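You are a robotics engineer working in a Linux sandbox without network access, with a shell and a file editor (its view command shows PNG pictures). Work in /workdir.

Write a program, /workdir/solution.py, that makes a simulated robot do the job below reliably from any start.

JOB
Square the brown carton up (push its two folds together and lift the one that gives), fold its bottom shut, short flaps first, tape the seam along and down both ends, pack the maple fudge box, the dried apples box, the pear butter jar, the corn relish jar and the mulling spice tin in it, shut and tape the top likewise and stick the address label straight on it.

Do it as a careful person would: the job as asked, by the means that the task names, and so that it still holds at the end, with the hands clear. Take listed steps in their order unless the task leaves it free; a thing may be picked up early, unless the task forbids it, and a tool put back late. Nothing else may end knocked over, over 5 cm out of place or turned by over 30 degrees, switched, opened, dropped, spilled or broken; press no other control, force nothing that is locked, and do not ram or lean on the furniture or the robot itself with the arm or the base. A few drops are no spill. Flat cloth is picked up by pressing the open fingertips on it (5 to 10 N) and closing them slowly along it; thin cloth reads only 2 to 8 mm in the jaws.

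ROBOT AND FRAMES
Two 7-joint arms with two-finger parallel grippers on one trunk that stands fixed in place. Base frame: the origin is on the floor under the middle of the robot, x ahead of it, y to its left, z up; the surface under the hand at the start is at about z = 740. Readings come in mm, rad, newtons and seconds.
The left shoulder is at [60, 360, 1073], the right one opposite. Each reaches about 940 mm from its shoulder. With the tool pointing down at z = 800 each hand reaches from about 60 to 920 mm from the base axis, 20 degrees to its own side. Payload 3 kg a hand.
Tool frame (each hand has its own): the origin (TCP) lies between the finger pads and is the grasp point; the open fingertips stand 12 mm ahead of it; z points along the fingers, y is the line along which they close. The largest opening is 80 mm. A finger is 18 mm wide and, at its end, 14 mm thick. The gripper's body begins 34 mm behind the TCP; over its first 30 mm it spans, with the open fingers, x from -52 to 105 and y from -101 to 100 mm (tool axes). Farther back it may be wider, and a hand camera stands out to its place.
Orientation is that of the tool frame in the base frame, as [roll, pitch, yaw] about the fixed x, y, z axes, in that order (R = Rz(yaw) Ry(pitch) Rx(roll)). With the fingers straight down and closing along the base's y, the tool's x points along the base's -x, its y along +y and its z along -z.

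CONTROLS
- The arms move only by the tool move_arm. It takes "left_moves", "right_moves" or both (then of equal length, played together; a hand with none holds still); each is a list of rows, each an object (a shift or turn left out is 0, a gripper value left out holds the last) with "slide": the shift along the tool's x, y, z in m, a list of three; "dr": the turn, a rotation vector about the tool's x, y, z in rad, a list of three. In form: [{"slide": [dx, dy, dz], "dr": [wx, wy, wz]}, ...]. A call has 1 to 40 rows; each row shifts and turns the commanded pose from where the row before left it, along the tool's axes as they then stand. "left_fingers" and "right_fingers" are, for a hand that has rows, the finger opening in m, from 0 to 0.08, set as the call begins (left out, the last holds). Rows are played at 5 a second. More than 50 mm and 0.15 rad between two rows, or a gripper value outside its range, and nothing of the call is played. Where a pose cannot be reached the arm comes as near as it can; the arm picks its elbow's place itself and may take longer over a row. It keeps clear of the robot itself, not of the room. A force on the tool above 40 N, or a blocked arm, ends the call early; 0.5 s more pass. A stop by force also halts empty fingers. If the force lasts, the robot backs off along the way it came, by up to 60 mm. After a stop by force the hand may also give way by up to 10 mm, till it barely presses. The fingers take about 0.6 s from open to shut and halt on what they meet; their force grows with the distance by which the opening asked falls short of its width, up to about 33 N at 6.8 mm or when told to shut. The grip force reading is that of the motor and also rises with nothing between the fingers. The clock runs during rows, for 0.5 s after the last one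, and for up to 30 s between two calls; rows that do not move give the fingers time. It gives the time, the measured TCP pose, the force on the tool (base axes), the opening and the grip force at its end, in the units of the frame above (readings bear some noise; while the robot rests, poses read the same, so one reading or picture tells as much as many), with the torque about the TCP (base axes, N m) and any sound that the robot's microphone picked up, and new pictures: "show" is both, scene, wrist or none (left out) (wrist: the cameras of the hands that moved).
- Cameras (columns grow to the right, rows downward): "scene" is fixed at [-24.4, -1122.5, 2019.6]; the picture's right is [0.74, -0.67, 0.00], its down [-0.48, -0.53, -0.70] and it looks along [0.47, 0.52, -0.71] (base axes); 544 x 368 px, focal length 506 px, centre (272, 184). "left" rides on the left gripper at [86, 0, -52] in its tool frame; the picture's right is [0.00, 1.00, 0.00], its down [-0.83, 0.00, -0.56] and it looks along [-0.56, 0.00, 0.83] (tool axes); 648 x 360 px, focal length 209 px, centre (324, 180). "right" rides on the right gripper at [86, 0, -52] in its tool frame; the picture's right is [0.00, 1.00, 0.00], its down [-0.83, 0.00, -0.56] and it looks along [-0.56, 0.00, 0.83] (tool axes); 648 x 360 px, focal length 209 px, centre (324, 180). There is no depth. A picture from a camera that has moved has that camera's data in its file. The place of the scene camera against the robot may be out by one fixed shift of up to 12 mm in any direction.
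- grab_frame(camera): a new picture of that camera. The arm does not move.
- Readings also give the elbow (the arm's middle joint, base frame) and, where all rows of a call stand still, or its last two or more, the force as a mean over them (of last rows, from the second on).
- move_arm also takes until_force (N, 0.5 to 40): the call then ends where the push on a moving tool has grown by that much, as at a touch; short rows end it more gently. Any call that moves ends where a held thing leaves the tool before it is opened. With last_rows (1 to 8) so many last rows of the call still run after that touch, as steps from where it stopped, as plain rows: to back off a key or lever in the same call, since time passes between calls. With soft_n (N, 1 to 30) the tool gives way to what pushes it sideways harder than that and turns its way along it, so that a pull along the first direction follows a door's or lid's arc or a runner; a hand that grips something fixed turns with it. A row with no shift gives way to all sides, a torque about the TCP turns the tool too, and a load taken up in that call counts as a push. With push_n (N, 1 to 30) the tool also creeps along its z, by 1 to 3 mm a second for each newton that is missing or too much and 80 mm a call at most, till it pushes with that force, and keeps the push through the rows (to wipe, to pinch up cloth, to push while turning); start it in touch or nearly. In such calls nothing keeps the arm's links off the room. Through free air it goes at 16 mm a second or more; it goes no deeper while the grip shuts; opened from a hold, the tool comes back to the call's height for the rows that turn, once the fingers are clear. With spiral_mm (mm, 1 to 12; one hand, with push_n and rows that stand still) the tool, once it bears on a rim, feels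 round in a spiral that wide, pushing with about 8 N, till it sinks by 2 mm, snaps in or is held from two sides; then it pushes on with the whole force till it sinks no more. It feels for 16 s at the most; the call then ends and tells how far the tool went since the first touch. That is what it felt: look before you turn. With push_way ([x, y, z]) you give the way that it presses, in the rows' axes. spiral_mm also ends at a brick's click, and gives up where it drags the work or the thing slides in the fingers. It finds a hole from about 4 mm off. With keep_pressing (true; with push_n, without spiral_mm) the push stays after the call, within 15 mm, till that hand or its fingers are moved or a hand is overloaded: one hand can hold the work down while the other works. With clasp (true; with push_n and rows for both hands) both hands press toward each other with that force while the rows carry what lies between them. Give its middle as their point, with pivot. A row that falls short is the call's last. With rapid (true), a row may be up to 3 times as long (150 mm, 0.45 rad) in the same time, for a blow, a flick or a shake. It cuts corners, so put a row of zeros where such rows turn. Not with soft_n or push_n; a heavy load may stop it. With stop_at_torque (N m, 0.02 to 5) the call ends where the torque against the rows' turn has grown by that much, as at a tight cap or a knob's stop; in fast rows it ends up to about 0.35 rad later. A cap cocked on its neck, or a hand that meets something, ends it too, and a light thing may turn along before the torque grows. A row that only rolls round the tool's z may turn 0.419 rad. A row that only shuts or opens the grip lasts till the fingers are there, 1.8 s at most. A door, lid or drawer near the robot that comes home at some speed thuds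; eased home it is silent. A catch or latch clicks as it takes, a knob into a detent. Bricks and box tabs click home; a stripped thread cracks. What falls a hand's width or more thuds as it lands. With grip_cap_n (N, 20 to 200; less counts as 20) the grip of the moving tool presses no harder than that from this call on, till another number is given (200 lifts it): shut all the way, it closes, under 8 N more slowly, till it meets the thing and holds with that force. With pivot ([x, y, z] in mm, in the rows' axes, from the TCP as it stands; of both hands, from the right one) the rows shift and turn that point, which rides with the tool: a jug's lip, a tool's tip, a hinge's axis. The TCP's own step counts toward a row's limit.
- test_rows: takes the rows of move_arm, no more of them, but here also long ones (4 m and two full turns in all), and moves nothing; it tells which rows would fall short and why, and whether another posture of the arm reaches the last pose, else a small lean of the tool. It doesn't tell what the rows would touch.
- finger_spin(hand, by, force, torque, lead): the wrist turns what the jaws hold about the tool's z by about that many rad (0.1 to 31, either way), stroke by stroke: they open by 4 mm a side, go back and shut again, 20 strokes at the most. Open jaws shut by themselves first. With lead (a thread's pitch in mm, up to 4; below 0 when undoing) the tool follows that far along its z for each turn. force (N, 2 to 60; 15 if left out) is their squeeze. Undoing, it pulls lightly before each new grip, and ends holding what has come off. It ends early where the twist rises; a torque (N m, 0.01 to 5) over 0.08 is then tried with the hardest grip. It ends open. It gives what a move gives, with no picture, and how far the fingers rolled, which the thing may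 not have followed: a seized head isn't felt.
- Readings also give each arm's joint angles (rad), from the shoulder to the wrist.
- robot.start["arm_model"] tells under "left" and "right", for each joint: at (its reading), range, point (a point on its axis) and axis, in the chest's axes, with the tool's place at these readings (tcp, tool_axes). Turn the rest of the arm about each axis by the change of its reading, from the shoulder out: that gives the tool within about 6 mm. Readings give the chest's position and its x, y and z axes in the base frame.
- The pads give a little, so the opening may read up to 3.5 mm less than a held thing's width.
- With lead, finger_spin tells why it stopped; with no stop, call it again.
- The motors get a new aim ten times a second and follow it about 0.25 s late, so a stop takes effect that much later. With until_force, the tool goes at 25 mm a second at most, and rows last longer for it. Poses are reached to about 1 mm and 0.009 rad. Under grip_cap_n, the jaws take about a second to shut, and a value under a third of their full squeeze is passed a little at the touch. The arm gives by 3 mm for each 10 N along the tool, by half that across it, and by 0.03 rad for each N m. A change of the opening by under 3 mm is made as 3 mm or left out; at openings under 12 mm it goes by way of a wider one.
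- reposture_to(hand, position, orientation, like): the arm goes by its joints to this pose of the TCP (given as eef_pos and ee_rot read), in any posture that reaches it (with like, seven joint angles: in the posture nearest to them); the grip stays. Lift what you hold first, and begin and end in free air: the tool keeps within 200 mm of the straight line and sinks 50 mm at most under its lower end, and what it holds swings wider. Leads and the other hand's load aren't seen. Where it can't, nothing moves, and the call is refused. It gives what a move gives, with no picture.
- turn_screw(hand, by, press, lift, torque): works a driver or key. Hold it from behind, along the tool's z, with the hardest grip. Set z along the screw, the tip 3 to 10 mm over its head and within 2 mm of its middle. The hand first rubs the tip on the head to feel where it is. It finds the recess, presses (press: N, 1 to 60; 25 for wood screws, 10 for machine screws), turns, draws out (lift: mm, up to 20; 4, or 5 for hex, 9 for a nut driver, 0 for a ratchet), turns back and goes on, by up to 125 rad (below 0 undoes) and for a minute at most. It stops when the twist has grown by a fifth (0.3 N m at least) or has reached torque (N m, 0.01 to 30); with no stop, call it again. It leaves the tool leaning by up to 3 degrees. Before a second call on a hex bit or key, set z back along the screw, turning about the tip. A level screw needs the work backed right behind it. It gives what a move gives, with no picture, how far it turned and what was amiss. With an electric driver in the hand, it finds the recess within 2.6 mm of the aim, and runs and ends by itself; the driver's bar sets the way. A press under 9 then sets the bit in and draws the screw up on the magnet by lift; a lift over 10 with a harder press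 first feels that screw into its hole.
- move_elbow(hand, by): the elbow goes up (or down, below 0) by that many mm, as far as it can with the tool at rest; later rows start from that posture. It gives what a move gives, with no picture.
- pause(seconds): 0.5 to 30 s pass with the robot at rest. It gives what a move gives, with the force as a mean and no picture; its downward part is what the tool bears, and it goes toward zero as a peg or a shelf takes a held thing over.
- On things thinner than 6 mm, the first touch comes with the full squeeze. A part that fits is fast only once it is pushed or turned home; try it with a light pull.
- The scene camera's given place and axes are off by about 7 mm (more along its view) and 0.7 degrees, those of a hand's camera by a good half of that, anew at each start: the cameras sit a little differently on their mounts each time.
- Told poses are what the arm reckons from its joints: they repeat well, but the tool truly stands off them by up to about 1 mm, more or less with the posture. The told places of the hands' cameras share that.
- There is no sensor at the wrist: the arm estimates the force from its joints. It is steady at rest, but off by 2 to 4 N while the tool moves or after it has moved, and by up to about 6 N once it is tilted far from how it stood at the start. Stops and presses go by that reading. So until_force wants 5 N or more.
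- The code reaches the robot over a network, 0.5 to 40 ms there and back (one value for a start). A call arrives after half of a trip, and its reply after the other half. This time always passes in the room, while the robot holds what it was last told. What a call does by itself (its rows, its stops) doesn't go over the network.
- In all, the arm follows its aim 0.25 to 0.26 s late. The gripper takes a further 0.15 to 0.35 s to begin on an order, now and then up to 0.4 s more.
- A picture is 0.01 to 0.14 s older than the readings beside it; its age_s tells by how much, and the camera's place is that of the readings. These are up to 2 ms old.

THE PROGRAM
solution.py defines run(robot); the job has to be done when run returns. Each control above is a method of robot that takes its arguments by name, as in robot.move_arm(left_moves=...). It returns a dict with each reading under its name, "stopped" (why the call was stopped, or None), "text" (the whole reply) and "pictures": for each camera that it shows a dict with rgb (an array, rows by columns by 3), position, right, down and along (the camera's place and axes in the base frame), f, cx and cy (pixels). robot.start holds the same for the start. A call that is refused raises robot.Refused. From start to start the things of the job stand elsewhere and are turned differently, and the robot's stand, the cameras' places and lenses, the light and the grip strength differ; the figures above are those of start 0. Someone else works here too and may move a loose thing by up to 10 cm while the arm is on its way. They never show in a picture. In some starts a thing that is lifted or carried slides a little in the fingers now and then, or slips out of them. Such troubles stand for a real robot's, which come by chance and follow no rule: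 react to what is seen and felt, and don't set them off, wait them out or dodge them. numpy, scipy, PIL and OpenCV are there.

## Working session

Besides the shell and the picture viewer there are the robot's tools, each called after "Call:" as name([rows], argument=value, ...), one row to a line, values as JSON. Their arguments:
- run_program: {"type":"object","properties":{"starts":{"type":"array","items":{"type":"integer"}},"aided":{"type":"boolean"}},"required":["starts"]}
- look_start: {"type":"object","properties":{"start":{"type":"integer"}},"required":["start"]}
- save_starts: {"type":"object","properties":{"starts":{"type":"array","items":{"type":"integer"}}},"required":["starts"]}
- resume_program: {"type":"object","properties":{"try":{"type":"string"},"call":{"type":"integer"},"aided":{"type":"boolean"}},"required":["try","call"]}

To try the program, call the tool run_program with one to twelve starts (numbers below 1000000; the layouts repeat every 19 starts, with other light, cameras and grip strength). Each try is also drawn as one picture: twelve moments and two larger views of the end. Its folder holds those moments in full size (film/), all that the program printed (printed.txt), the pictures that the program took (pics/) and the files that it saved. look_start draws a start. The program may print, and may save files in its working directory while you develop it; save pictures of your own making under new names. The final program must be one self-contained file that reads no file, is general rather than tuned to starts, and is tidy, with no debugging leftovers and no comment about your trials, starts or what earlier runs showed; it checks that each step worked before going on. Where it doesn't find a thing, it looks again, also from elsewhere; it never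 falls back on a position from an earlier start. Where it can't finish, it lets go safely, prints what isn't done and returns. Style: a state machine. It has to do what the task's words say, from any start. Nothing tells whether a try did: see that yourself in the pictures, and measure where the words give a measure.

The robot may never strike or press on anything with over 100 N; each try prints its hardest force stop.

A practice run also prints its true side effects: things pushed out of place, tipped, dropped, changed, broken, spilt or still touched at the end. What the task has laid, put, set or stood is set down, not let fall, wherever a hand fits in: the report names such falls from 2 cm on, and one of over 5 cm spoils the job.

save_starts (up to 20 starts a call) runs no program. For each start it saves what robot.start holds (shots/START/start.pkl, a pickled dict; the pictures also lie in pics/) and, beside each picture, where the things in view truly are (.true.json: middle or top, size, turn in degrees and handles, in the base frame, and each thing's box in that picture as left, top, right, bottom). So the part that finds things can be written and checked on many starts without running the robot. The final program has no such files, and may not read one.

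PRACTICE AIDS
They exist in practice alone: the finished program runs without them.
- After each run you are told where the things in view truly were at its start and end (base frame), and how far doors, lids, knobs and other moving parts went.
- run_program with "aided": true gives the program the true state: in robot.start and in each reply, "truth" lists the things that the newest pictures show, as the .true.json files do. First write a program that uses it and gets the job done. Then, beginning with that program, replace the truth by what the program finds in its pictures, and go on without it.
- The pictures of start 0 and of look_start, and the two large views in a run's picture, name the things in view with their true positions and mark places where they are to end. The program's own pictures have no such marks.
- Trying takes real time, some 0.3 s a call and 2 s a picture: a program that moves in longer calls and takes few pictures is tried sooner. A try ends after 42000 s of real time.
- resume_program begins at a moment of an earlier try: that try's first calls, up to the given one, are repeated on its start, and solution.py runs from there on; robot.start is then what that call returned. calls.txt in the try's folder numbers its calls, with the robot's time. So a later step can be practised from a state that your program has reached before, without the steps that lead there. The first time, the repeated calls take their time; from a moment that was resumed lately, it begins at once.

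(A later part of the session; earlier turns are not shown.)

```bash
cd /workdir; ls; ls src old; wc -l src/*; cat src/10_geom.py
```

```text
base0.py
dev.py
e0.py
e1.py
e2.py
e3.py
e4.py
e5.py
e6.py
ex.py
fake.py
lay.py
mk.sh
off.py
old
pics
runs
shots
solution.py
src
start0
strip.py
v
vis.py
vw.py
old:
20_motion.py
dbg.py

src:
10_geom.py
30_vision.py
40_things.py
45_body.py
50_plan.py
dbg.py
  159 src/10_geom.py
  322 src/30_vision.py
  256 src/40_things.py
  169 src/45_body.py
  154 src/50_plan.py
   38 src/dbg.py
 1098 total
import copy
import functools
import itertools
import math

import cv2
import numpy as np
from scipy import ndimage, optimize, spatial
from scipy.spatial.transform import Rotation

LEFT, RIGHT = "left", "right"
HANDS = (LEFT, RIGHT)
EX, EY, EZ = np.eye(3)
TABLE = 740.0
TIP = 12.0


# ---------------------------------------------------------------- geometry

def vec(*values):
    return np.array(values, float)


def unit(v):
    v = np.asarray(v, float)
    return v / np.linalg.norm(v)


def turn(axis, degrees):
    """Rotation matrix about an axis."""
    return Rotation.from_rotvec(unit(axis) * math.radians(degrees)).as_matrix()


def heading(degrees):
    """Level unit vector at this yaw."""
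    return vec(math.cos(math.radians(degrees)), math.sin(math.radians(degrees)), 0)


def yaw_of(v):
    return math.degrees(math.atan2(v[1], v[0]))


def wrap(degrees, period=360.0):
    return (degrees + period / 2) % period - period / 2


def axes(z, x=None, y=None):
    """Tool axes from the fingers' direction and a hint for x or y."""
    z = unit(z)
    if x is None:
        x = np.cross(y, z)
    x = np.asarray(x, float)
    x = unit(x - z * (x @ z))
    return np.column_stack([x, np.cross(z, x), z])


def down(yaw=0.0, tilt=0.0):
    """Fingers down with the camera looking toward this yaw, and tilted that way."""
    return turn(heading(yaw - 90), tilt) @ axes(-EZ, -heading(yaw))


def sin_cos(degrees):
    return math.sin(math.radians(degrees)), math.cos(math.radians(degrees))


class Pose:
    """A rigid frame: origin p in mm and axes R."""

    def __init__(self, p=(0, 0, 0), R=np.eye(3)):
        self.p = np.array(p, float)
        self.R = np.array(R, float)

    def __matmul__(self, other):
        if isinstance(other, Pose):
            return Pose(self.p + self.R @ other.p, self.R @ other.R)
        return np.asarray(other, float) @ self.R.T + self.p

    def inv(self):
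        return Pose(-self.R.T @ self.p, self.R.T)

    def at(self, *point):
        return self @ vec(*point)

    def moved(self, shift):
        return Pose(self.p + shift, self.R)

    def ahead(self, mm):
        return self.moved(self.R[:, 2] * mm)

    def raised(self, z):
        return Pose((self.p[0], self.p[1], z), self.R)

    def swung(self, centre, axis, degrees):
        R = turn(axis, degrees)
        return Pose(centre + R @ (self.p - centre), R @ self.R)

    def gap(self, other):
        """Distance in mm and angle in degrees to another pose."""
        angle = Rotation.from_matrix(self.R.T @ other.R).magnitude()
        return float(np.linalg.norm(self.p - other.p)), math.degrees(angle)

    def toward(self, other, share):
        rotvec = Rotation.from_matrix(self.R.T @ other.R).as_rotvec()
        R = self.R @ Rotation.from_rotvec(rotvec * share).as_matrix()
        return Pose(self.p + (other.p - self.p) * share, R)

    @property
    def yaw(self):
        return yaw_of(self.R[:, 0])


def level(x, y, z, yaw):
    return Pose((x, y, z), turn(EZ, yaw))


def tips_at(point, R, edge=0.0, inset=0.0):
    """The tool pose with the fingertips at a point; edge picks a spot across their width."""
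    return Pose(point - R @ vec(edge, 0, TIP - inset), R)


class Chain:
    """Kinematics of one arm, from the model that the robot gives."""

    def __init__(self, model, chest):
        self.rest = np.array(model["at"])
        self.low, self.high = np.array(model["range"]).T
        self.points = chest @ np.array(model["point"])
        self.axes = np.array([unit(chest.R @ a) for a in model["axis"]])
        tool = Rotation.from_matrix(np.array(model["tool_axes"]).T).as_matrix()
        self.tool = chest @ Pose(model["tcp"], tool)

    def forward(self, q):
        """Tool pose, joint points and joint axes at these angles."""
        turns = Rotation.from_rotvec(self.axes * (q - self.rest)[:, None]).as_matrix()
        R, p = np.eye(3), np.zeros(3)
        points, joint_axes = np.empty((7, 3)), np.empty((7, 3))
        for i in range(7):
            points[i], joint_axes[i] = R @ self.points[i] + p, R @ self.axes[i]
            R = R @ turns[i]
            p = points[i] - R @ self.points[i]
        return Pose(p, R) @ self.tool, points, joint_axes

    def solve(self, goal, q, margin=0.06, rounds=40):
        """Joint angles near q that reach the goal, or None."""
        q = np.array(q, float)
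        low, high = self.low + margin, self.high - margin
        high[3], low[3] = self.high[3] - margin, 0.55
        for _ in range(rounds):
            tool, points, joint_axes = self.forward(q)
            twist = Rotation.from_matrix(goal.R @ tool.R.T).as_rotvec()
            error = np.r_[(goal.p - tool.p) / 300, twist]
            if np.abs(error).max() < 2e-3:
                return q
            J = np.vstack([np.cross(joint_axes, tool.p - points).T / 300, joint_axes.T])
            for _ in range(2):
                step = J.T @ np.linalg.solve(J @ J.T + 2e-3 * np.eye(6), error)
                J = J * ~(((q <= low) & (step < 0)) | ((q >= high) & (step > 0)))
            q = np.clip(q + step * min(1, 0.4 / max(np.abs(step).max(), 1e-9)), low, high)
        return None
```

```bash
cd /workdir; cat src/30_vision.py
```

```text
# ---------------------------------------------------------------- solids

class Solid:
    """A convex outline, drawn out from low to high along the z of its frame."""

    def __init__(self, frame, outline, low, high):
        count = len(outline)
        self.corners = frame @ np.vstack([np.c_[outline, np.full(count, z)] for z in (low, high)])
        along = np.roll(outline, -1, 0) - outline
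        sides = np.c_[along[:, 1], -along[:, 0], np.zeros(count)]
        sides /= np.linalg.norm(sides, axis=1, keepdims=True)
        self.normals = np.vstack([sides, -EZ, EZ]) @ frame.R.T
        self.offsets = (self.corners @ self.normals.T).max(0)
        i = np.arange(count)
        j = (i + 1) % count
        self.ends = np.vstack([np.c_[i, j], np.c_[i, j] + count, np.c_[j, j + count]])
        self.faces = np.vstack([np.c_[i, 0 * i + count], np.c_[i, 0 * i + count + 1], np.c_[i, j]])

    def edges(self, eye, spacing):
        """Points on the edges that show from the eye, and their directions."""
        facing = (self.normals @ eye > self.offsets)[self.faces]
        sharp = (self.normals[self.faces[:, 0]] * self.normals[self.faces[:, 1]]).sum(1) < 0.7
        shown = (facing[:, 0] != facing[:, 1]) | (facing.all(1) & sharp)
        points, ways = [np.empty((0, 3))], [np.empty((0, 3))]
        for a, b in self.corners[self.ends[shown]]:
            length = np.linalg.norm(b - a)
            if length > 4:
                count = max(1, round(length / spacing))
                points.append(a + np.outer((np.arange(count) + 0.5) / count, b - a))
                ways.append(np.tile((b - a) / length, (count, 1)))
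        return np.vstack(points), np.vstack(ways)

    def hides(self, eye, points):
        """Which of the points lie in or behind this solid, seen from the eye."""
        rate = (points - eye) @ self.normals.T
        share = (self.offsets - 0.3 - self.normals @ eye) / np.where(rate == 0, 1e-9, rate)
        enter = np.where(rate < 0, share, 0).max(1)
        leave = np.where(rate >= 0, share, 1).min(1)
        return enter < np.minimum(leave, 1)

    def distance(self, points):
        """How far the points are outside, at least; below zero inside."""
        return (points @ self.normals.T - self.offsets).max(-1)

    def wire(self):
        """Points along all edges."""
        return np.vstack([np.linspace(a, b, 2 + int(np.linalg.norm(b - a) / 10))
                          for a, b in self.corners[self.ends]])


def block(low, high, frame=Pose()):
    low, high = np.minimum(low, high), np.maximum(low, high)
    outline = [(low[0], low[1]), (high[0], low[1]), (high[0], high[1]), (low[0], high[1])]
    return Solid(frame, np.array(outline, float), low[2], high[2])


def drum(x, y, radius, low, high, frame=Pose()):
    angles = np.linspace(0, 2 * math.pi, 24, endpoint=False)
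    return Solid(frame, np.c_[np.cos(angles), np.sin(angles)] * radius + (x, y), low, high)


def clearance(these, those, enough=30.0):
    """The least gap between two lists of solids, counted up to enough."""
    least = enough
    for a, b in itertools.product(these, those):
        apart = np.maximum(a.corners.min(0) - b.corners.max(0), b.corners.min(0) - a.corners.max(0))
        if apart.max() < least:
            least = min(least, a.distance(b.wire).min(), b.distance(a.wire).min())
    return least


def hand_solids(opening, frame=Pose()):
    """The gripper: pads, fingers, body, the box on its back and the camera."""
    half = opening / 2
    parts = [((-10, s * half, -12), (10, s * (half + 15), 12)) for s in (1, -1)]
    parts += [((-11, s * half, -25), (11, s * (half + 21), -12)) for s in (1, -1)]
    parts += [((-11, s * half, -38), (11, s * (half + 28), -25)) for s in (1, -1)]
    parts += [((-18, -102, -58), (18, 102, -36)), ((-31, -102, -102), (31, 102, -58)),
              ((-52, -15, -82), (-28, 15, -48)), ((75, -16, -106), (112, 16, -52))]
    return [block(low, high, frame) for low, high in parts]


# ---------------------------------------------------------------- pictures

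WOOD = vec(205, 155, 95)
WAYS = 12


class View:
    """One picture, with the place of its camera."""

    def __init__(self, picture, mount=Pose(), gain=1.0):
        R = np.column_stack([picture[key] for key in ("right", "down", "along")])
        self.frame = Pose(picture["position"], Rotation.from_matrix(R).as_matrix()) @ mount
        self.f, self.centre = picture["f"], vec(picture["cx"], picture["cy"]) - 0.5
        self.rgb = np.asarray(picture["rgb"], np.float32) * np.float32(gain)
        self.free = np.zeros(self.rgb.shape[:2], np.uint8)
        self.free[2:-2, 2:-2] = 1
        self.maps = {}

    def pixels(self, points):
        local = (points - self.frame.p) @ self.frame.R
        depth = local[..., 2:]
        uv = local[..., :2] / np.maximum(depth, 5) * self.f + self.centre
        return np.where(depth > 5, uv, -1000)

    def rays(self, uv):
        local = np.c_[(uv - self.centre) / self.f, np.ones(len(uv))]
        return local / np.linalg.norm(local, axis=1, keepdims=True) @ self.frame.R.T

    def cover(self, solids):
        """Takes the pixels that these solids fill out of the picture."""
        for solid in solids:
            uv = self.pixels(solid.wire)
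            uv = np.clip(uv[uv[:, 0] != -1000], -5000, 5000)
            if len(uv) > 2:
                hull = cv2.convexHull(uv.astype(np.int32))
                cv2.fillConvexPoly(self.free, hull, 0)
                cv2.polylines(self.free, [hull], True, 0, 7)

    def read(self, image, points):
        """The image's values where a grid of points shows."""
        uv = self.pixels(points).astype(np.float32)
        return cv2.remap(image, uv[..., 0], uv[..., 1], cv2.INTER_LINEAR)

    def tones(self):
        """Brightness, redness and blueness, as logarithms against the wood."""
        if "tones" not in self.maps:
            r, g, b = np.moveaxis(np.log((self.rgb + 20) / (WOOD + 20)), 2, 0)
            self.maps["tones"] = np.dstack([(r + 2 * g + b) / 4, r - g, b - g]).astype(np.float32)
        return self.maps["tones"]

    def edge_maps(self, spread):
        """For each direction, how clearly an edge runs within spread pixels."""
        if spread not in self.maps:
            if spread:
                size = np.ones((2 * spread + 1,) * 2, np.uint8)
                maps = [cv2.GaussianBlur(cv2.dilate(m, size), (0, 0), 0.6 * spread)
                        for m in self.edge_maps(0)]
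            else:
                steps = np.array([self.steps(math.pi * k / WAYS) for k in range(WAYS)])
                clear = np.maximum(steps - 0.6 * np.roll(steps, WAYS // 2, 0), 0)
                maps = np.tanh(np.log1p(clear / (3 * np.median(steps) + 0.002)) / 2) * self.free
            self.maps[spread] = np.array(maps, np.float32)
        return self.maps[spread]

    def steps(self, angle):
        x, y = np.meshgrid(np.arange(-6, 7), np.arange(-6, 7))
        along = x * math.cos(angle) + y * math.sin(angle)
        across = y * math.cos(angle) - x * math.sin(angle)
        kernel = across * np.exp(-along ** 2 / 12 - across ** 2 / 1.3)
        change = cv2.filter2D(self.tones(), -1, kernel / (kernel * across).sum())
        return np.sqrt(change ** 2 @ np.float32([1, 2, 2]))


def table_grid(xs, ys, z):
    x, y = np.meshgrid(xs, ys, indexing="ij")
    return np.dstack([x, y, np.full(x.shape, z)]).astype(float)


# ---------------------------------------------------------------- camera mounts

PAD_MIDDLE = vec(0, 5.2, 1.7)


def find_pads(views, guesses):
    """The middles of the black pads: what stays dark in all of a hand's pictures."""
    brightest = np.max([view.rgb.max(2) for view in views], 0)
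    dark = ndimage.binary_opening(brightest < 0.42 * np.median(brightest), iterations=2)
    labels, count = ndimage.label(ndimage.binary_fill_holes(dark))
    blobs = [np.argwhere(labels == i + 1)[:, ::-1] for i in range(count)]
    middles = [blob.mean(0) for blob in blobs if 800 < len(blob) < 2800]
    found = [[m for m in middles if np.linalg.norm(m - guess) < 45] for guess in guesses]
    return np.vstack(found) if all(len(near) == 1 for near in found) else None


def table_features(view):
    """Corner features of the table top, rectified so that they match between views."""
    grid = table_grid(np.arange(450, 1150), np.arange(-850, 450), TABLE + 15)
    grey = view.read(np.clip(view.rgb.mean(2), 0, 255), grid).astype(np.uint8)
    free = view.read(cv2.erode(view.free, np.ones((9, 9), np.uint8)), grid)
    keys, codes = cv2.SIFT_create(2500, contrastThreshold=0.015).detectAndCompute(grey, free)
    spots = np.array([(450 + key.pt[1], key.pt[0] - 850, TABLE + 15) for key in keys])
    return spots.reshape(-1, 3), codes


def matched_rays(views):
    """For each two views, their indices and the rays (camera axes) to features in both."""
    features = [table_features(view) for view in views]
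    for i, j in itertools.combinations(range(len(views)), 2):
        (a, a_codes), (b, b_codes) = features[i], features[j]
        if min(len(a), len(b)) < 10:
            continue
        near = (spatial.distance.cdist(a, b) < 60).astype(np.uint8)
        matches = [m[0] for m in cv2.BFMatcher().knnMatch(a_codes, b_codes, 2, mask=near)
                   if len(m) == 2 and m[0].distance < min(260, 0.7 * m[1].distance)]
        if matches:
            spots = a[[m.queryIdx for m in matches]], b[[m.trainIdx for m in matches]]
            yield [(k, views[k].rays(views[k].pixels(p)) @ views[k].frame.R)
                   for k, p in zip((i, j), spots)]


def find_mounts(shots):
    """How the hands' cameras truly sit against their told places, or None.

    shots holds (hand, view, tool pose, opening). The pads fix where a camera is,
    features seen from two places fix how it is turned.
    """
    views = [shot[1] for shot in shots]
    pads = {}
    for hand in HANDS:
        own = [shot for shot in shots if shot[0] == hand]
        _, view, tool, opening = own[0]
        places = tool @ ((PAD_MIDDLE + (0, opening / 2, 0)) * np.array([(1, -1, 1), (1, 1, 1)]))
        seen = find_pads([shot[1] for shot in own], view.pixels(places))
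        if seen is None:
            return None
        pads[hand] = view, places, seen
    pairs = list(matched_rays(views))

    def mounts_of(x):
        return {hand: Pose(v[:3], Rotation.from_rotvec(np.radians(v[3:])).as_matrix())
                for hand, v in zip(HANDS, x.reshape(2, 6))}

    def misfit(x):
        mounts = mounts_of(x)
        frames = [view.frame @ mounts[hand] for hand, view, _, _ in shots]
        parts = [x / np.tile([10, 10, 10, 0.3, 0.3, 0.3], 2)]
        for hand, (view, places, seen) in pads.items():
            local = (view.frame @ mounts[hand]).inv() @ places
            parts.append(4 * (local[:, :2] / local[:, 2:] * view.f + view.centre - seen).ravel())
        for (i, a_rays), (j, b_rays) in pairs:
            normal = np.cross(a_rays @ frames[i].R.T, b_rays @ frames[j].R.T)
            gap = normal @ (frames[j].p - frames[i].p) / np.linalg.norm(normal, axis=1)
            parts.append(np.sign(gap) * np.sqrt(0.3 * np.log1p((gap / tolerance) ** 2)))
        return np.concatenate(parts)

    x = np.zeros(12)
    for tolerance in (20, 3, 1):
        x = optimize.least_squares(misfit, x).x
    return mounts_of(x)


# ---------------------------------------------------------------- fitting shapes

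def outline(solids, frame, view, spacing, screens=()):
    """The visible edge points of a shape, in its own frame, and their ways in the picture."""
    eye = frame.inv() @ view.frame.p
    points, ways = map(np.vstack, zip(*(solid.edges(eye, spacing) for solid in solids)))
    shown = np.ones(len(points), bool)
    for solid in (*solids, *screens):
        shown &= ~solid.hides(eye, points)
    points, ways = points[shown], ways[shown]
    run = view.pixels(frame @ (points + ways)) - view.pixels(frame @ points)
    return points, np.round(np.arctan2(run[:, 1], run[:, 0]) * WAYS / math.pi).astype(int) % WAYS


def support(view, points, ways, spread):
    """Edge strength at rows of points, and which of them are in sight."""
    maps = view.edge_maps(spread)
    height, width = view.free.shape
    uv = np.clip(view.pixels(points), 0, (width - 1, height - 1)).astype(np.float32)
    u, v = uv[..., 0], uv[..., 1]
    strength = cv2.remap(maps.reshape(-1, width), u, v + np.float32(ways * height), cv2.INTER_LINEAR)
    sight = cv2.remap(view.free, u, v, cv2.INTER_NEAREST)
    return strength * sight, sight


def edge_score(solids, frame, views, spacing=6.0, screens=(), spread=0):
    """Mean edge strength on the shape's outline, and the length of it that is in sight."""
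    total = count = 0.0
    for view in views:
        points, ways = outline(solids, frame, view, spacing, screens)
        if len(points):
            strength, sight = support(view, (frame @ points)[None], ways, spread)
            total, count = total + strength.sum(), count + sight.sum()
    return total / max(count, 1), count * spacing


def best_places(solids, frame, views, reach, step, turns, spread, spacing, keep=1):
    """The level places within reach of a frame where the shape's edges show best."""
    offsets = np.arange(-reach, reach + step / 2, step)
    shifts = table_grid(offsets, offsets, 0).reshape(-1, 1, 3)
    scores = np.zeros((len(turns), len(shifts)))
    for row, degrees in zip(scores, turns):
        turned = frame.swung(frame.p, EZ, degrees)
        count = np.full(len(shifts), 10.0)
        for view in views:
            points, ways = outline(solids, turned, view, spacing)
            if len(points):
                strength, sight = support(view, turned @ points + shifts, ways, spread)
                row += strength.sum(1)
                count += sight.sum(1)
        row /= np.maximum(count, 0.85 * count[len(shifts) // 2])
    cube = scores.reshape(len(turns), len(offsets), len(offsets))
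    peaks = np.flatnonzero(cube == ndimage.maximum_filter(cube, 3))
    peaks = peaks[np.argsort(-scores.flat[peaks])][:keep]
    return [frame.swung(frame.p, EZ, turns[k // len(shifts)]).moved(shifts[k % len(shifts), 0])
            for k in peaks]


def fit(solids, frame, views, reach, swing, spacing=6.0, keep=4):
    """Searches reach mm and swing degrees round a frame; gives the best frame and its score."""
    radius = max(np.linalg.norm(solid.corners[:, :2], axis=1).max() for solid in solids)
    per_mm = math.degrees(1 / radius)

    def turns(span, step):
        return np.arange(-math.ceil(span / step), math.ceil(span / step) + 1) * step

    step = 3.0 if reach < 50 else 5.0
    results = []
    for place in best_places(solids, frame, views, math.ceil(reach / step) * step, step,
                             turns(swing, 1.5 * step * per_mm), 2, 2 * spacing, keep):
        for fine, spread in ((1.25, 1), (0.4, 0)):
            span = min(swing, 4 * fine * per_mm)
            place, = best_places(solids, place, views, 4 * fine, fine,
                                 turns(span, 1.34 * fine * per_mm), spread, spacing)
        results.append((place, edge_score(solids, place, views, spacing)[0]))
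    return max(results, key=lambda result: result[1])
```

```bash
cd /workdir; cat src/40_things.py
```

```text
# ---------------------------------------------------------------- the things of the job

# A colour is its tones against the wood, and how far they may stray.
YELLOW = (0.10, -0.03, -0.37), (0.25, 0.12, 0.13)
GREEN = (-0.13, -0.58, -0.15), (0.40, 0.20, 0.20)
GOLD = (-0.05, -0.06, -0.30), (0.40, 0.12, 0.13)
WHITE = (0.35, -0.19, 0.35), (0.28, 0.10, 0.13)
MAROON = (-0.80, 0.40, 0.30), (0.40, 0.22, 0.15)
RED = (-0.45, 0.85, 0.27), (0.40, 0.28, 0.20)
TIMBER = (0.0, 0.0, 0.0), (0.60, 0.10, 0.13)

HALF_LONG, HALF_WIDE, BOARD, FLAP = 105.0, 75.0, 3.5, 75.0
LONG_HINGE, SHORT_HINGE = 55.6, 52.0
STRAIGHT, SHUT = (0, 0, 0, 0), (90, 90, 90, 90)
RIGHT_SIDE, FAR_END, LEFT_SIDE, NEAR_END = range(4)

LABEL_LONG, LABEL_WIDE, LABEL_HIGH = 114.0, 76.0, 75.0


def gun_solids(frame=Pose()):
    """The tape gun on its side, in a frame under its handle: handle, hub, roll, roller."""
    return [block((-58, -10, 14), (68, 10, 46), frame), drum(129.5, 28, 38, 8, 56.5, frame),
            drum(129.5, 28, 53, 8, 56, frame), drum(238, -33, 10, 3, 55, frame)]


def feeder_solids(frame=Pose()):
    """The label and its feeder, in a frame under the label's free end."""
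    half = LABEL_WIDE / 2
    return [block((0, -half, LABEL_HIGH - 0.3), (LABEL_LONG, half, LABEL_HIGH), frame),
            block((23, -59, 0), (141, 59, LABEL_HIGH - 1), frame)]


class Good:
    """One of the things to be packed; its frame stands on the table under its middle."""

    def __init__(self, name, size, colour):
        self.name, self.colour = name, colour
        self.round = size[0] == size[1]
        self.size = self.length, self.width, self.height = size
        self.frame = None
        self.packed = False

    def solids(self, frame=Pose()):
        if self.round:
            return [drum(0, 0, self.width / 2, 0, self.height, frame)]
        half = vec(self.length, self.width, 0) / 2
        return [block(-half, half + (0, 0, self.height), frame)]


def the_goods():
    return [Good("maple fudge box", (85, 48, 36), YELLOW),
            Good("dried apples box", (75, 50, 44), GREEN),
            Good("mulling spice tin", (54, 54, 40), MAROON),
            Good("corn relish jar", (48, 48, 47), WHITE),
            Good("pear butter jar", (48, 48, 47), GOLD)]


def carton_solids(frame, skew, upper, lower):
    """Four walls, four upper and four lower flaps, round the z of a frame in their middle.

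    Sides come in the order +y, -x, -y, +x; a flap is straight at 0 and shut at 90 degrees.
    """
    a, b = EX * HALF_LONG, heading(skew) * HALF_WIDE
    walls, flaps = [], {1: [], -1: []}
    for k, (middle, way) in enumerate(((b, -a), (-a, -b), (-b, a), (a, b))):
        half, hinge = np.linalg.norm(way), SHORT_HINGE if k % 2 else LONG_HINGE
        side = frame @ level(*middle, yaw_of(way))
        walls.append(block((-half, -BOARD, -hinge), (half, 0, hinge), side))
        for up, angle in ((1, upper[k]), (-1, lower[k])):
            fold = side @ Pose((0, -BOARD / 2, up * hinge), turn(EX, -up * angle))
            flaps[up].append(block((3 - half, -BOARD / 2, 0), (half - 3, BOARD / 2, up * FLAP), fold))
    return walls + flaps[1] + flaps[-1]


def lying_solids(opened):
    """The carton on its front wall, in a frame under that wall's middle, x toward the far fold."""
    middle = vec(0, 0, BOARD) + HALF_WIDE * turn(EY, -opened)[:, 0]
    return carton_solids(Pose(middle, np.column_stack([-EX, -EZ, -EY])), opened, STRAIGHT, STRAIGHT)


class Carton:
    """The standing carton; its frame is on the table under it, x along the seam toward the robot."""

    def __init__(self, frame, skew):
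        self.frame, self.skew = frame, skew
        self.upper, self.lower = list(STRAIGHT), STRAIGHT

    @property
    def middle(self):
        return LONG_HINGE + (FLAP if self.lower == STRAIGHT else BOARD / 2)

    @property
    def top(self):
        """The height of the shut long flaps over the table."""
        return self.middle + LONG_HINGE + BOARD / 2

    def solids(self, frame=Pose()):
        return carton_solids(frame @ Pose(EZ * self.middle), self.skew, self.upper, self.lower)

    def over(self, x, y, height=0.0):
        """A point given from the middle of the shut top."""
        return self.frame.at(x, y, self.top + height)

    def inward(self, side):
        """The yaw that points from a side to the middle."""
        return self.frame.yaw - 90 + 90 * side

    def on_flap(self, side, angle, radius, along=0.0, face=1):
        """A point on the outer (1) or inner (-1) face of an upper flap, were it at this angle."""
        s, c = sin_cos(angle)
        reach, hinge = (HALF_LONG, SHORT_HINGE) if side % 2 else (HALF_WIDE, LONG_HINGE)
        out = reach + BOARD / 2 - radius * s + face * BOARD / 2 * c
        up = self.middle + hinge + radius * c + face * BOARD / 2 * s
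        return self.frame.at(along, 0, up) - heading(self.inward(side)) * out

    def flap_support(self, views, side, angle, spread):
        """How well an upper flap's edges would show at this angle."""
        trial = copy.copy(self)
        trial.upper = self.upper[:side] + [angle] + self.upper[side + 1:]
        others = trial.solids()
        flap = others.pop(4 + side)
        score, length = edge_score([flap], self.frame, views, 8.0, others, spread)
        return score * length / (length + 150)

    def measure(self, views, reach, flaps, skews):
        """Fits the place, the skew and the flaps {side: (low, high)}; gives the fit's score."""
        self.frame, _ = fit(self.solids(), self.frame, views, reach, 6 + reach / 5, 10.0)
        for spread, step in ((1, 3.0), (0, 1.0)):
            for side, (low, high) in flaps.items():
                if not spread:
                    low, high = self.upper[side] - 3, self.upper[side] + 3
                self.upper[side] = max(np.arange(low, high + 0.1, step),
                                       key=lambda angle: self.flap_support(views, side, angle, spread))
            found = []
            for self.skew in self.skew + step * np.array(skews):
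                found.append((*fit(self.solids(), self.frame, views, 0, 2, 10.0, keep=1), self.skew))
            self.frame, score, self.skew = max(found, key=lambda result: result[1])
        return score


# ---------------------------------------------------------------- finding them

def likeness(tones, colour):
    middle, stray = colour
    return np.exp(-0.5 * (((tones - np.float32(middle)) / np.float32(stray)) ** 2).sum(-1))


def colour_map(views, colour, grid):
    """How much the points of a grid look like a colour, and in how many views they show."""
    sight = np.array([view.read(view.free, grid) > 0 for view in views])
    like = np.array([view.read(likeness(view.tones(), colour), grid) for view in views])
    return (like * sight).sum(0) / np.maximum(sight.sum(0), 1), sight.sum(0)


def colour_places(views, faces, colour, area, yaws, taken=(), keep=3):
    """Where in an area (x0, x1, y0, y1) the tops of these solids match a colour: (match, frame)."""
    cell = 2.0
    reach = max(np.linalg.norm(face.corners[:, :2], axis=1).max() for face in faces) + 12
    rim = math.ceil(reach / cell)
    xs, ys = (np.arange(low - rim * cell, high + rim * cell, cell) for low, high in (area[:2], area[2:]))
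    top = max(face.corners[:, 2].max() for face in faces)
    grid = table_grid(xs, ys, TABLE + top)
    like = colour_map(views, colour, grid)[0].astype(np.float32)
    for solid in taken:
        like[solid.distance(grid * (1, 1, 0) + (0, 0, solid.corners[:, 2].mean())) < 2] = 0
    local = table_grid(*[np.arange(-rim, rim + 1) * cell] * 2, 0)
    scores = []
    for yaw in yaws:
        spots = local @ turn(EZ, yaw)
        outside = np.min([(spots @ face.normals[:-2].T - face.offsets[:-2]).max(-1) for face in faces], 0)
        inner, band = outside < -1, (outside > 3) & (outside < 10)
        scores.append(cv2.filter2D(like, -1, inner / inner.sum() - 0.8 * band / band.sum()))
    best, which = np.max(scores, 0)[rim:-rim, rim:-rim], np.argmax(scores, 0)[rim:-rim, rim:-rim]
    peaks = np.argwhere((best == ndimage.maximum_filter(best, 15)) & (best > 0.15))
    peaks = sorted(peaks, key=lambda p: -best[p[0], p[1]])[:keep]
    return [(best[i, j], level(xs[i + rim], ys[j + rim], TABLE, yaws[which[i, j]])) for i, j in peaks]


def find_shape(views, solids, faces, colour, area, yaws, taken=()):
    """The frame of a thing known by its shape and the colour of some top faces, or None."""
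    found = []
    for match, frame in colour_places(views, faces, colour, area, yaws, taken):
        swing = yaws[1] - yaws[0] if len(yaws) > 1 else 0
        frame, score = fit(solids, frame, views, 3, swing, keep=1)
        if score > 0.42 and match + score > 0.85:
            found.append((match + score, frame))
    return max(found, key=lambda pair: pair[0])[1] if found else None


def find_good(views, good, area, taken=()):
    yaws = [0] if good.round else np.arange(-90, 90, 7.5)
    return find_shape(views, good.solids(), good.solids(), good.colour, area, yaws, taken)


def find_gun(views, area):
    return find_shape(views, gun_solids(), gun_solids()[:2], RED, area, np.arange(-180, 180, 5.0))


def find_label(views, area):
    """The frame under the label's free end, x along the label, or None."""
    middle = Pose((LABEL_LONG / 2, 0, 0))
    sheet = [block((-LABEL_LONG / 2, -LABEL_WIDE / 2, 0), (LABEL_LONG / 2, LABEL_WIDE / 2, LABEL_HIGH))]
    found = [fit(feeder_solids(), frame @ level(0, 0, 0, half_turn) @ middle.inv(), views, 15, 8)
             for _, frame in colour_places(views, sheet, WHITE, area, np.arange(-90, 90, 6.0), keep=2)
             for half_turn in (0, 180)]
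    frame, score = max(found, key=lambda pair: pair[1], default=(None, 0))
    return fit(feeder_solids()[:1], frame, views, 3, 2, keep=1)[0] if score > 0.5 else None


def find_flat_carton(views, area):
    """Looks for the two dark slots of the flat carton, then for its edges."""
    xs, ys = np.arange(area[0] - 140, area[1] + 140, 2.0), np.arange(area[2] - 140, area[3] + 140, 2.0)
    grid = table_grid(xs, ys, TABLE + 3 * BOARD)
    wood, sight = colour_map(views, TIMBER, grid)
    dark = np.max([view.read(-view.tones()[..., 0] * view.free, grid) for view in views], 0)
    lines = np.clip(cv2.morphologyEx(dark, cv2.MORPH_TOPHAT, np.ones((9, 9), np.uint8)), 0, 0.8)
    local = table_grid(*[np.arange(-70, 71) * 2.0] * 2, 0)
    places = []
    for yaw in np.arange(-180, 0, 2.0):
        x, y, _ = np.abs(np.moveaxis(local @ turn(EZ, yaw), 2, 0))
        slots, board = (x < 3) & (y > 58) & (y < 128), (x < 100) & (y < 120) & (x > 12)
        score = cv2.filter2D(lines, -1, slots / slots.sum() - board / board.sum())
        score *= cv2.filter2D(wood.astype(np.float32), -1, board / board.sum())
        i, j = np.unravel_index(score[70:-70, 70:-70].argmax(), (len(xs) - 140, len(ys) - 140))
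        places.append((score[i + 70, j + 70], level(xs[i + 70], ys[j + 70], TABLE, yaw)))
    slot = Pose((HALF_LONG - 2 * HALF_WIDE, 0, 0))
    found = [fit(lying_solids(2), frame @ level(0, 0, 0, half_turn) @ slot, views, 9, 2, 10, keep=2)
             for _, frame in sorted(places, key=lambda pair: -pair[0])[:2] for half_turn in (0, 180)]
    frame, score = max(found, key=lambda pair: pair[1])
    return frame if score > 0.3 else None


def find_lying_carton(views, frame, angles):
    """The carton lying near a frame, opened by one of these angles: (frame, angle, score)."""
    found = [(*fit(lying_solids(angle), frame, views, 30, 6, 12.0, keep=2), angle) for angle in angles]
    frame, _, angle = max(found, key=lambda result: result[1])
    found = [(*fit(lying_solids(angle + more), frame, views, 3, 1, 10.0, keep=1), angle + more)
             for more in (-2, -1, 0, 1, 2)]
    frame, score, angle = max(found, key=lambda result: result[1])
    return frame, angle, score


def find_table_edges(views):
    """The x of the table's front edge and the y of its left edge."""
    xs, ys = np.arange(400, 960, 2.0), np.arange(-700, 700, 2.0)
    grid = table_grid(xs, ys, TABLE)
    bare = np.zeros(grid.shape[:2])
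    for view in views:
        _, red, blue = np.moveaxis(view.read(view.tones(), grid), 2, 0)
        bare += np.where((red < -0.13) & (blue > 0.22), 1, -0.5) * (view.read(view.free, grid) > 0)
    off = np.sign(bare)
    front = np.cumsum(off[:, (ys > -500) & (ys < 250)].sum(1))
    left = np.cumsum(off[xs > xs[front.argmax()]].sum(0)[::-1])
    return xs[front.argmax()] + 1, ys[::-1][left.argmax()] - 1
```

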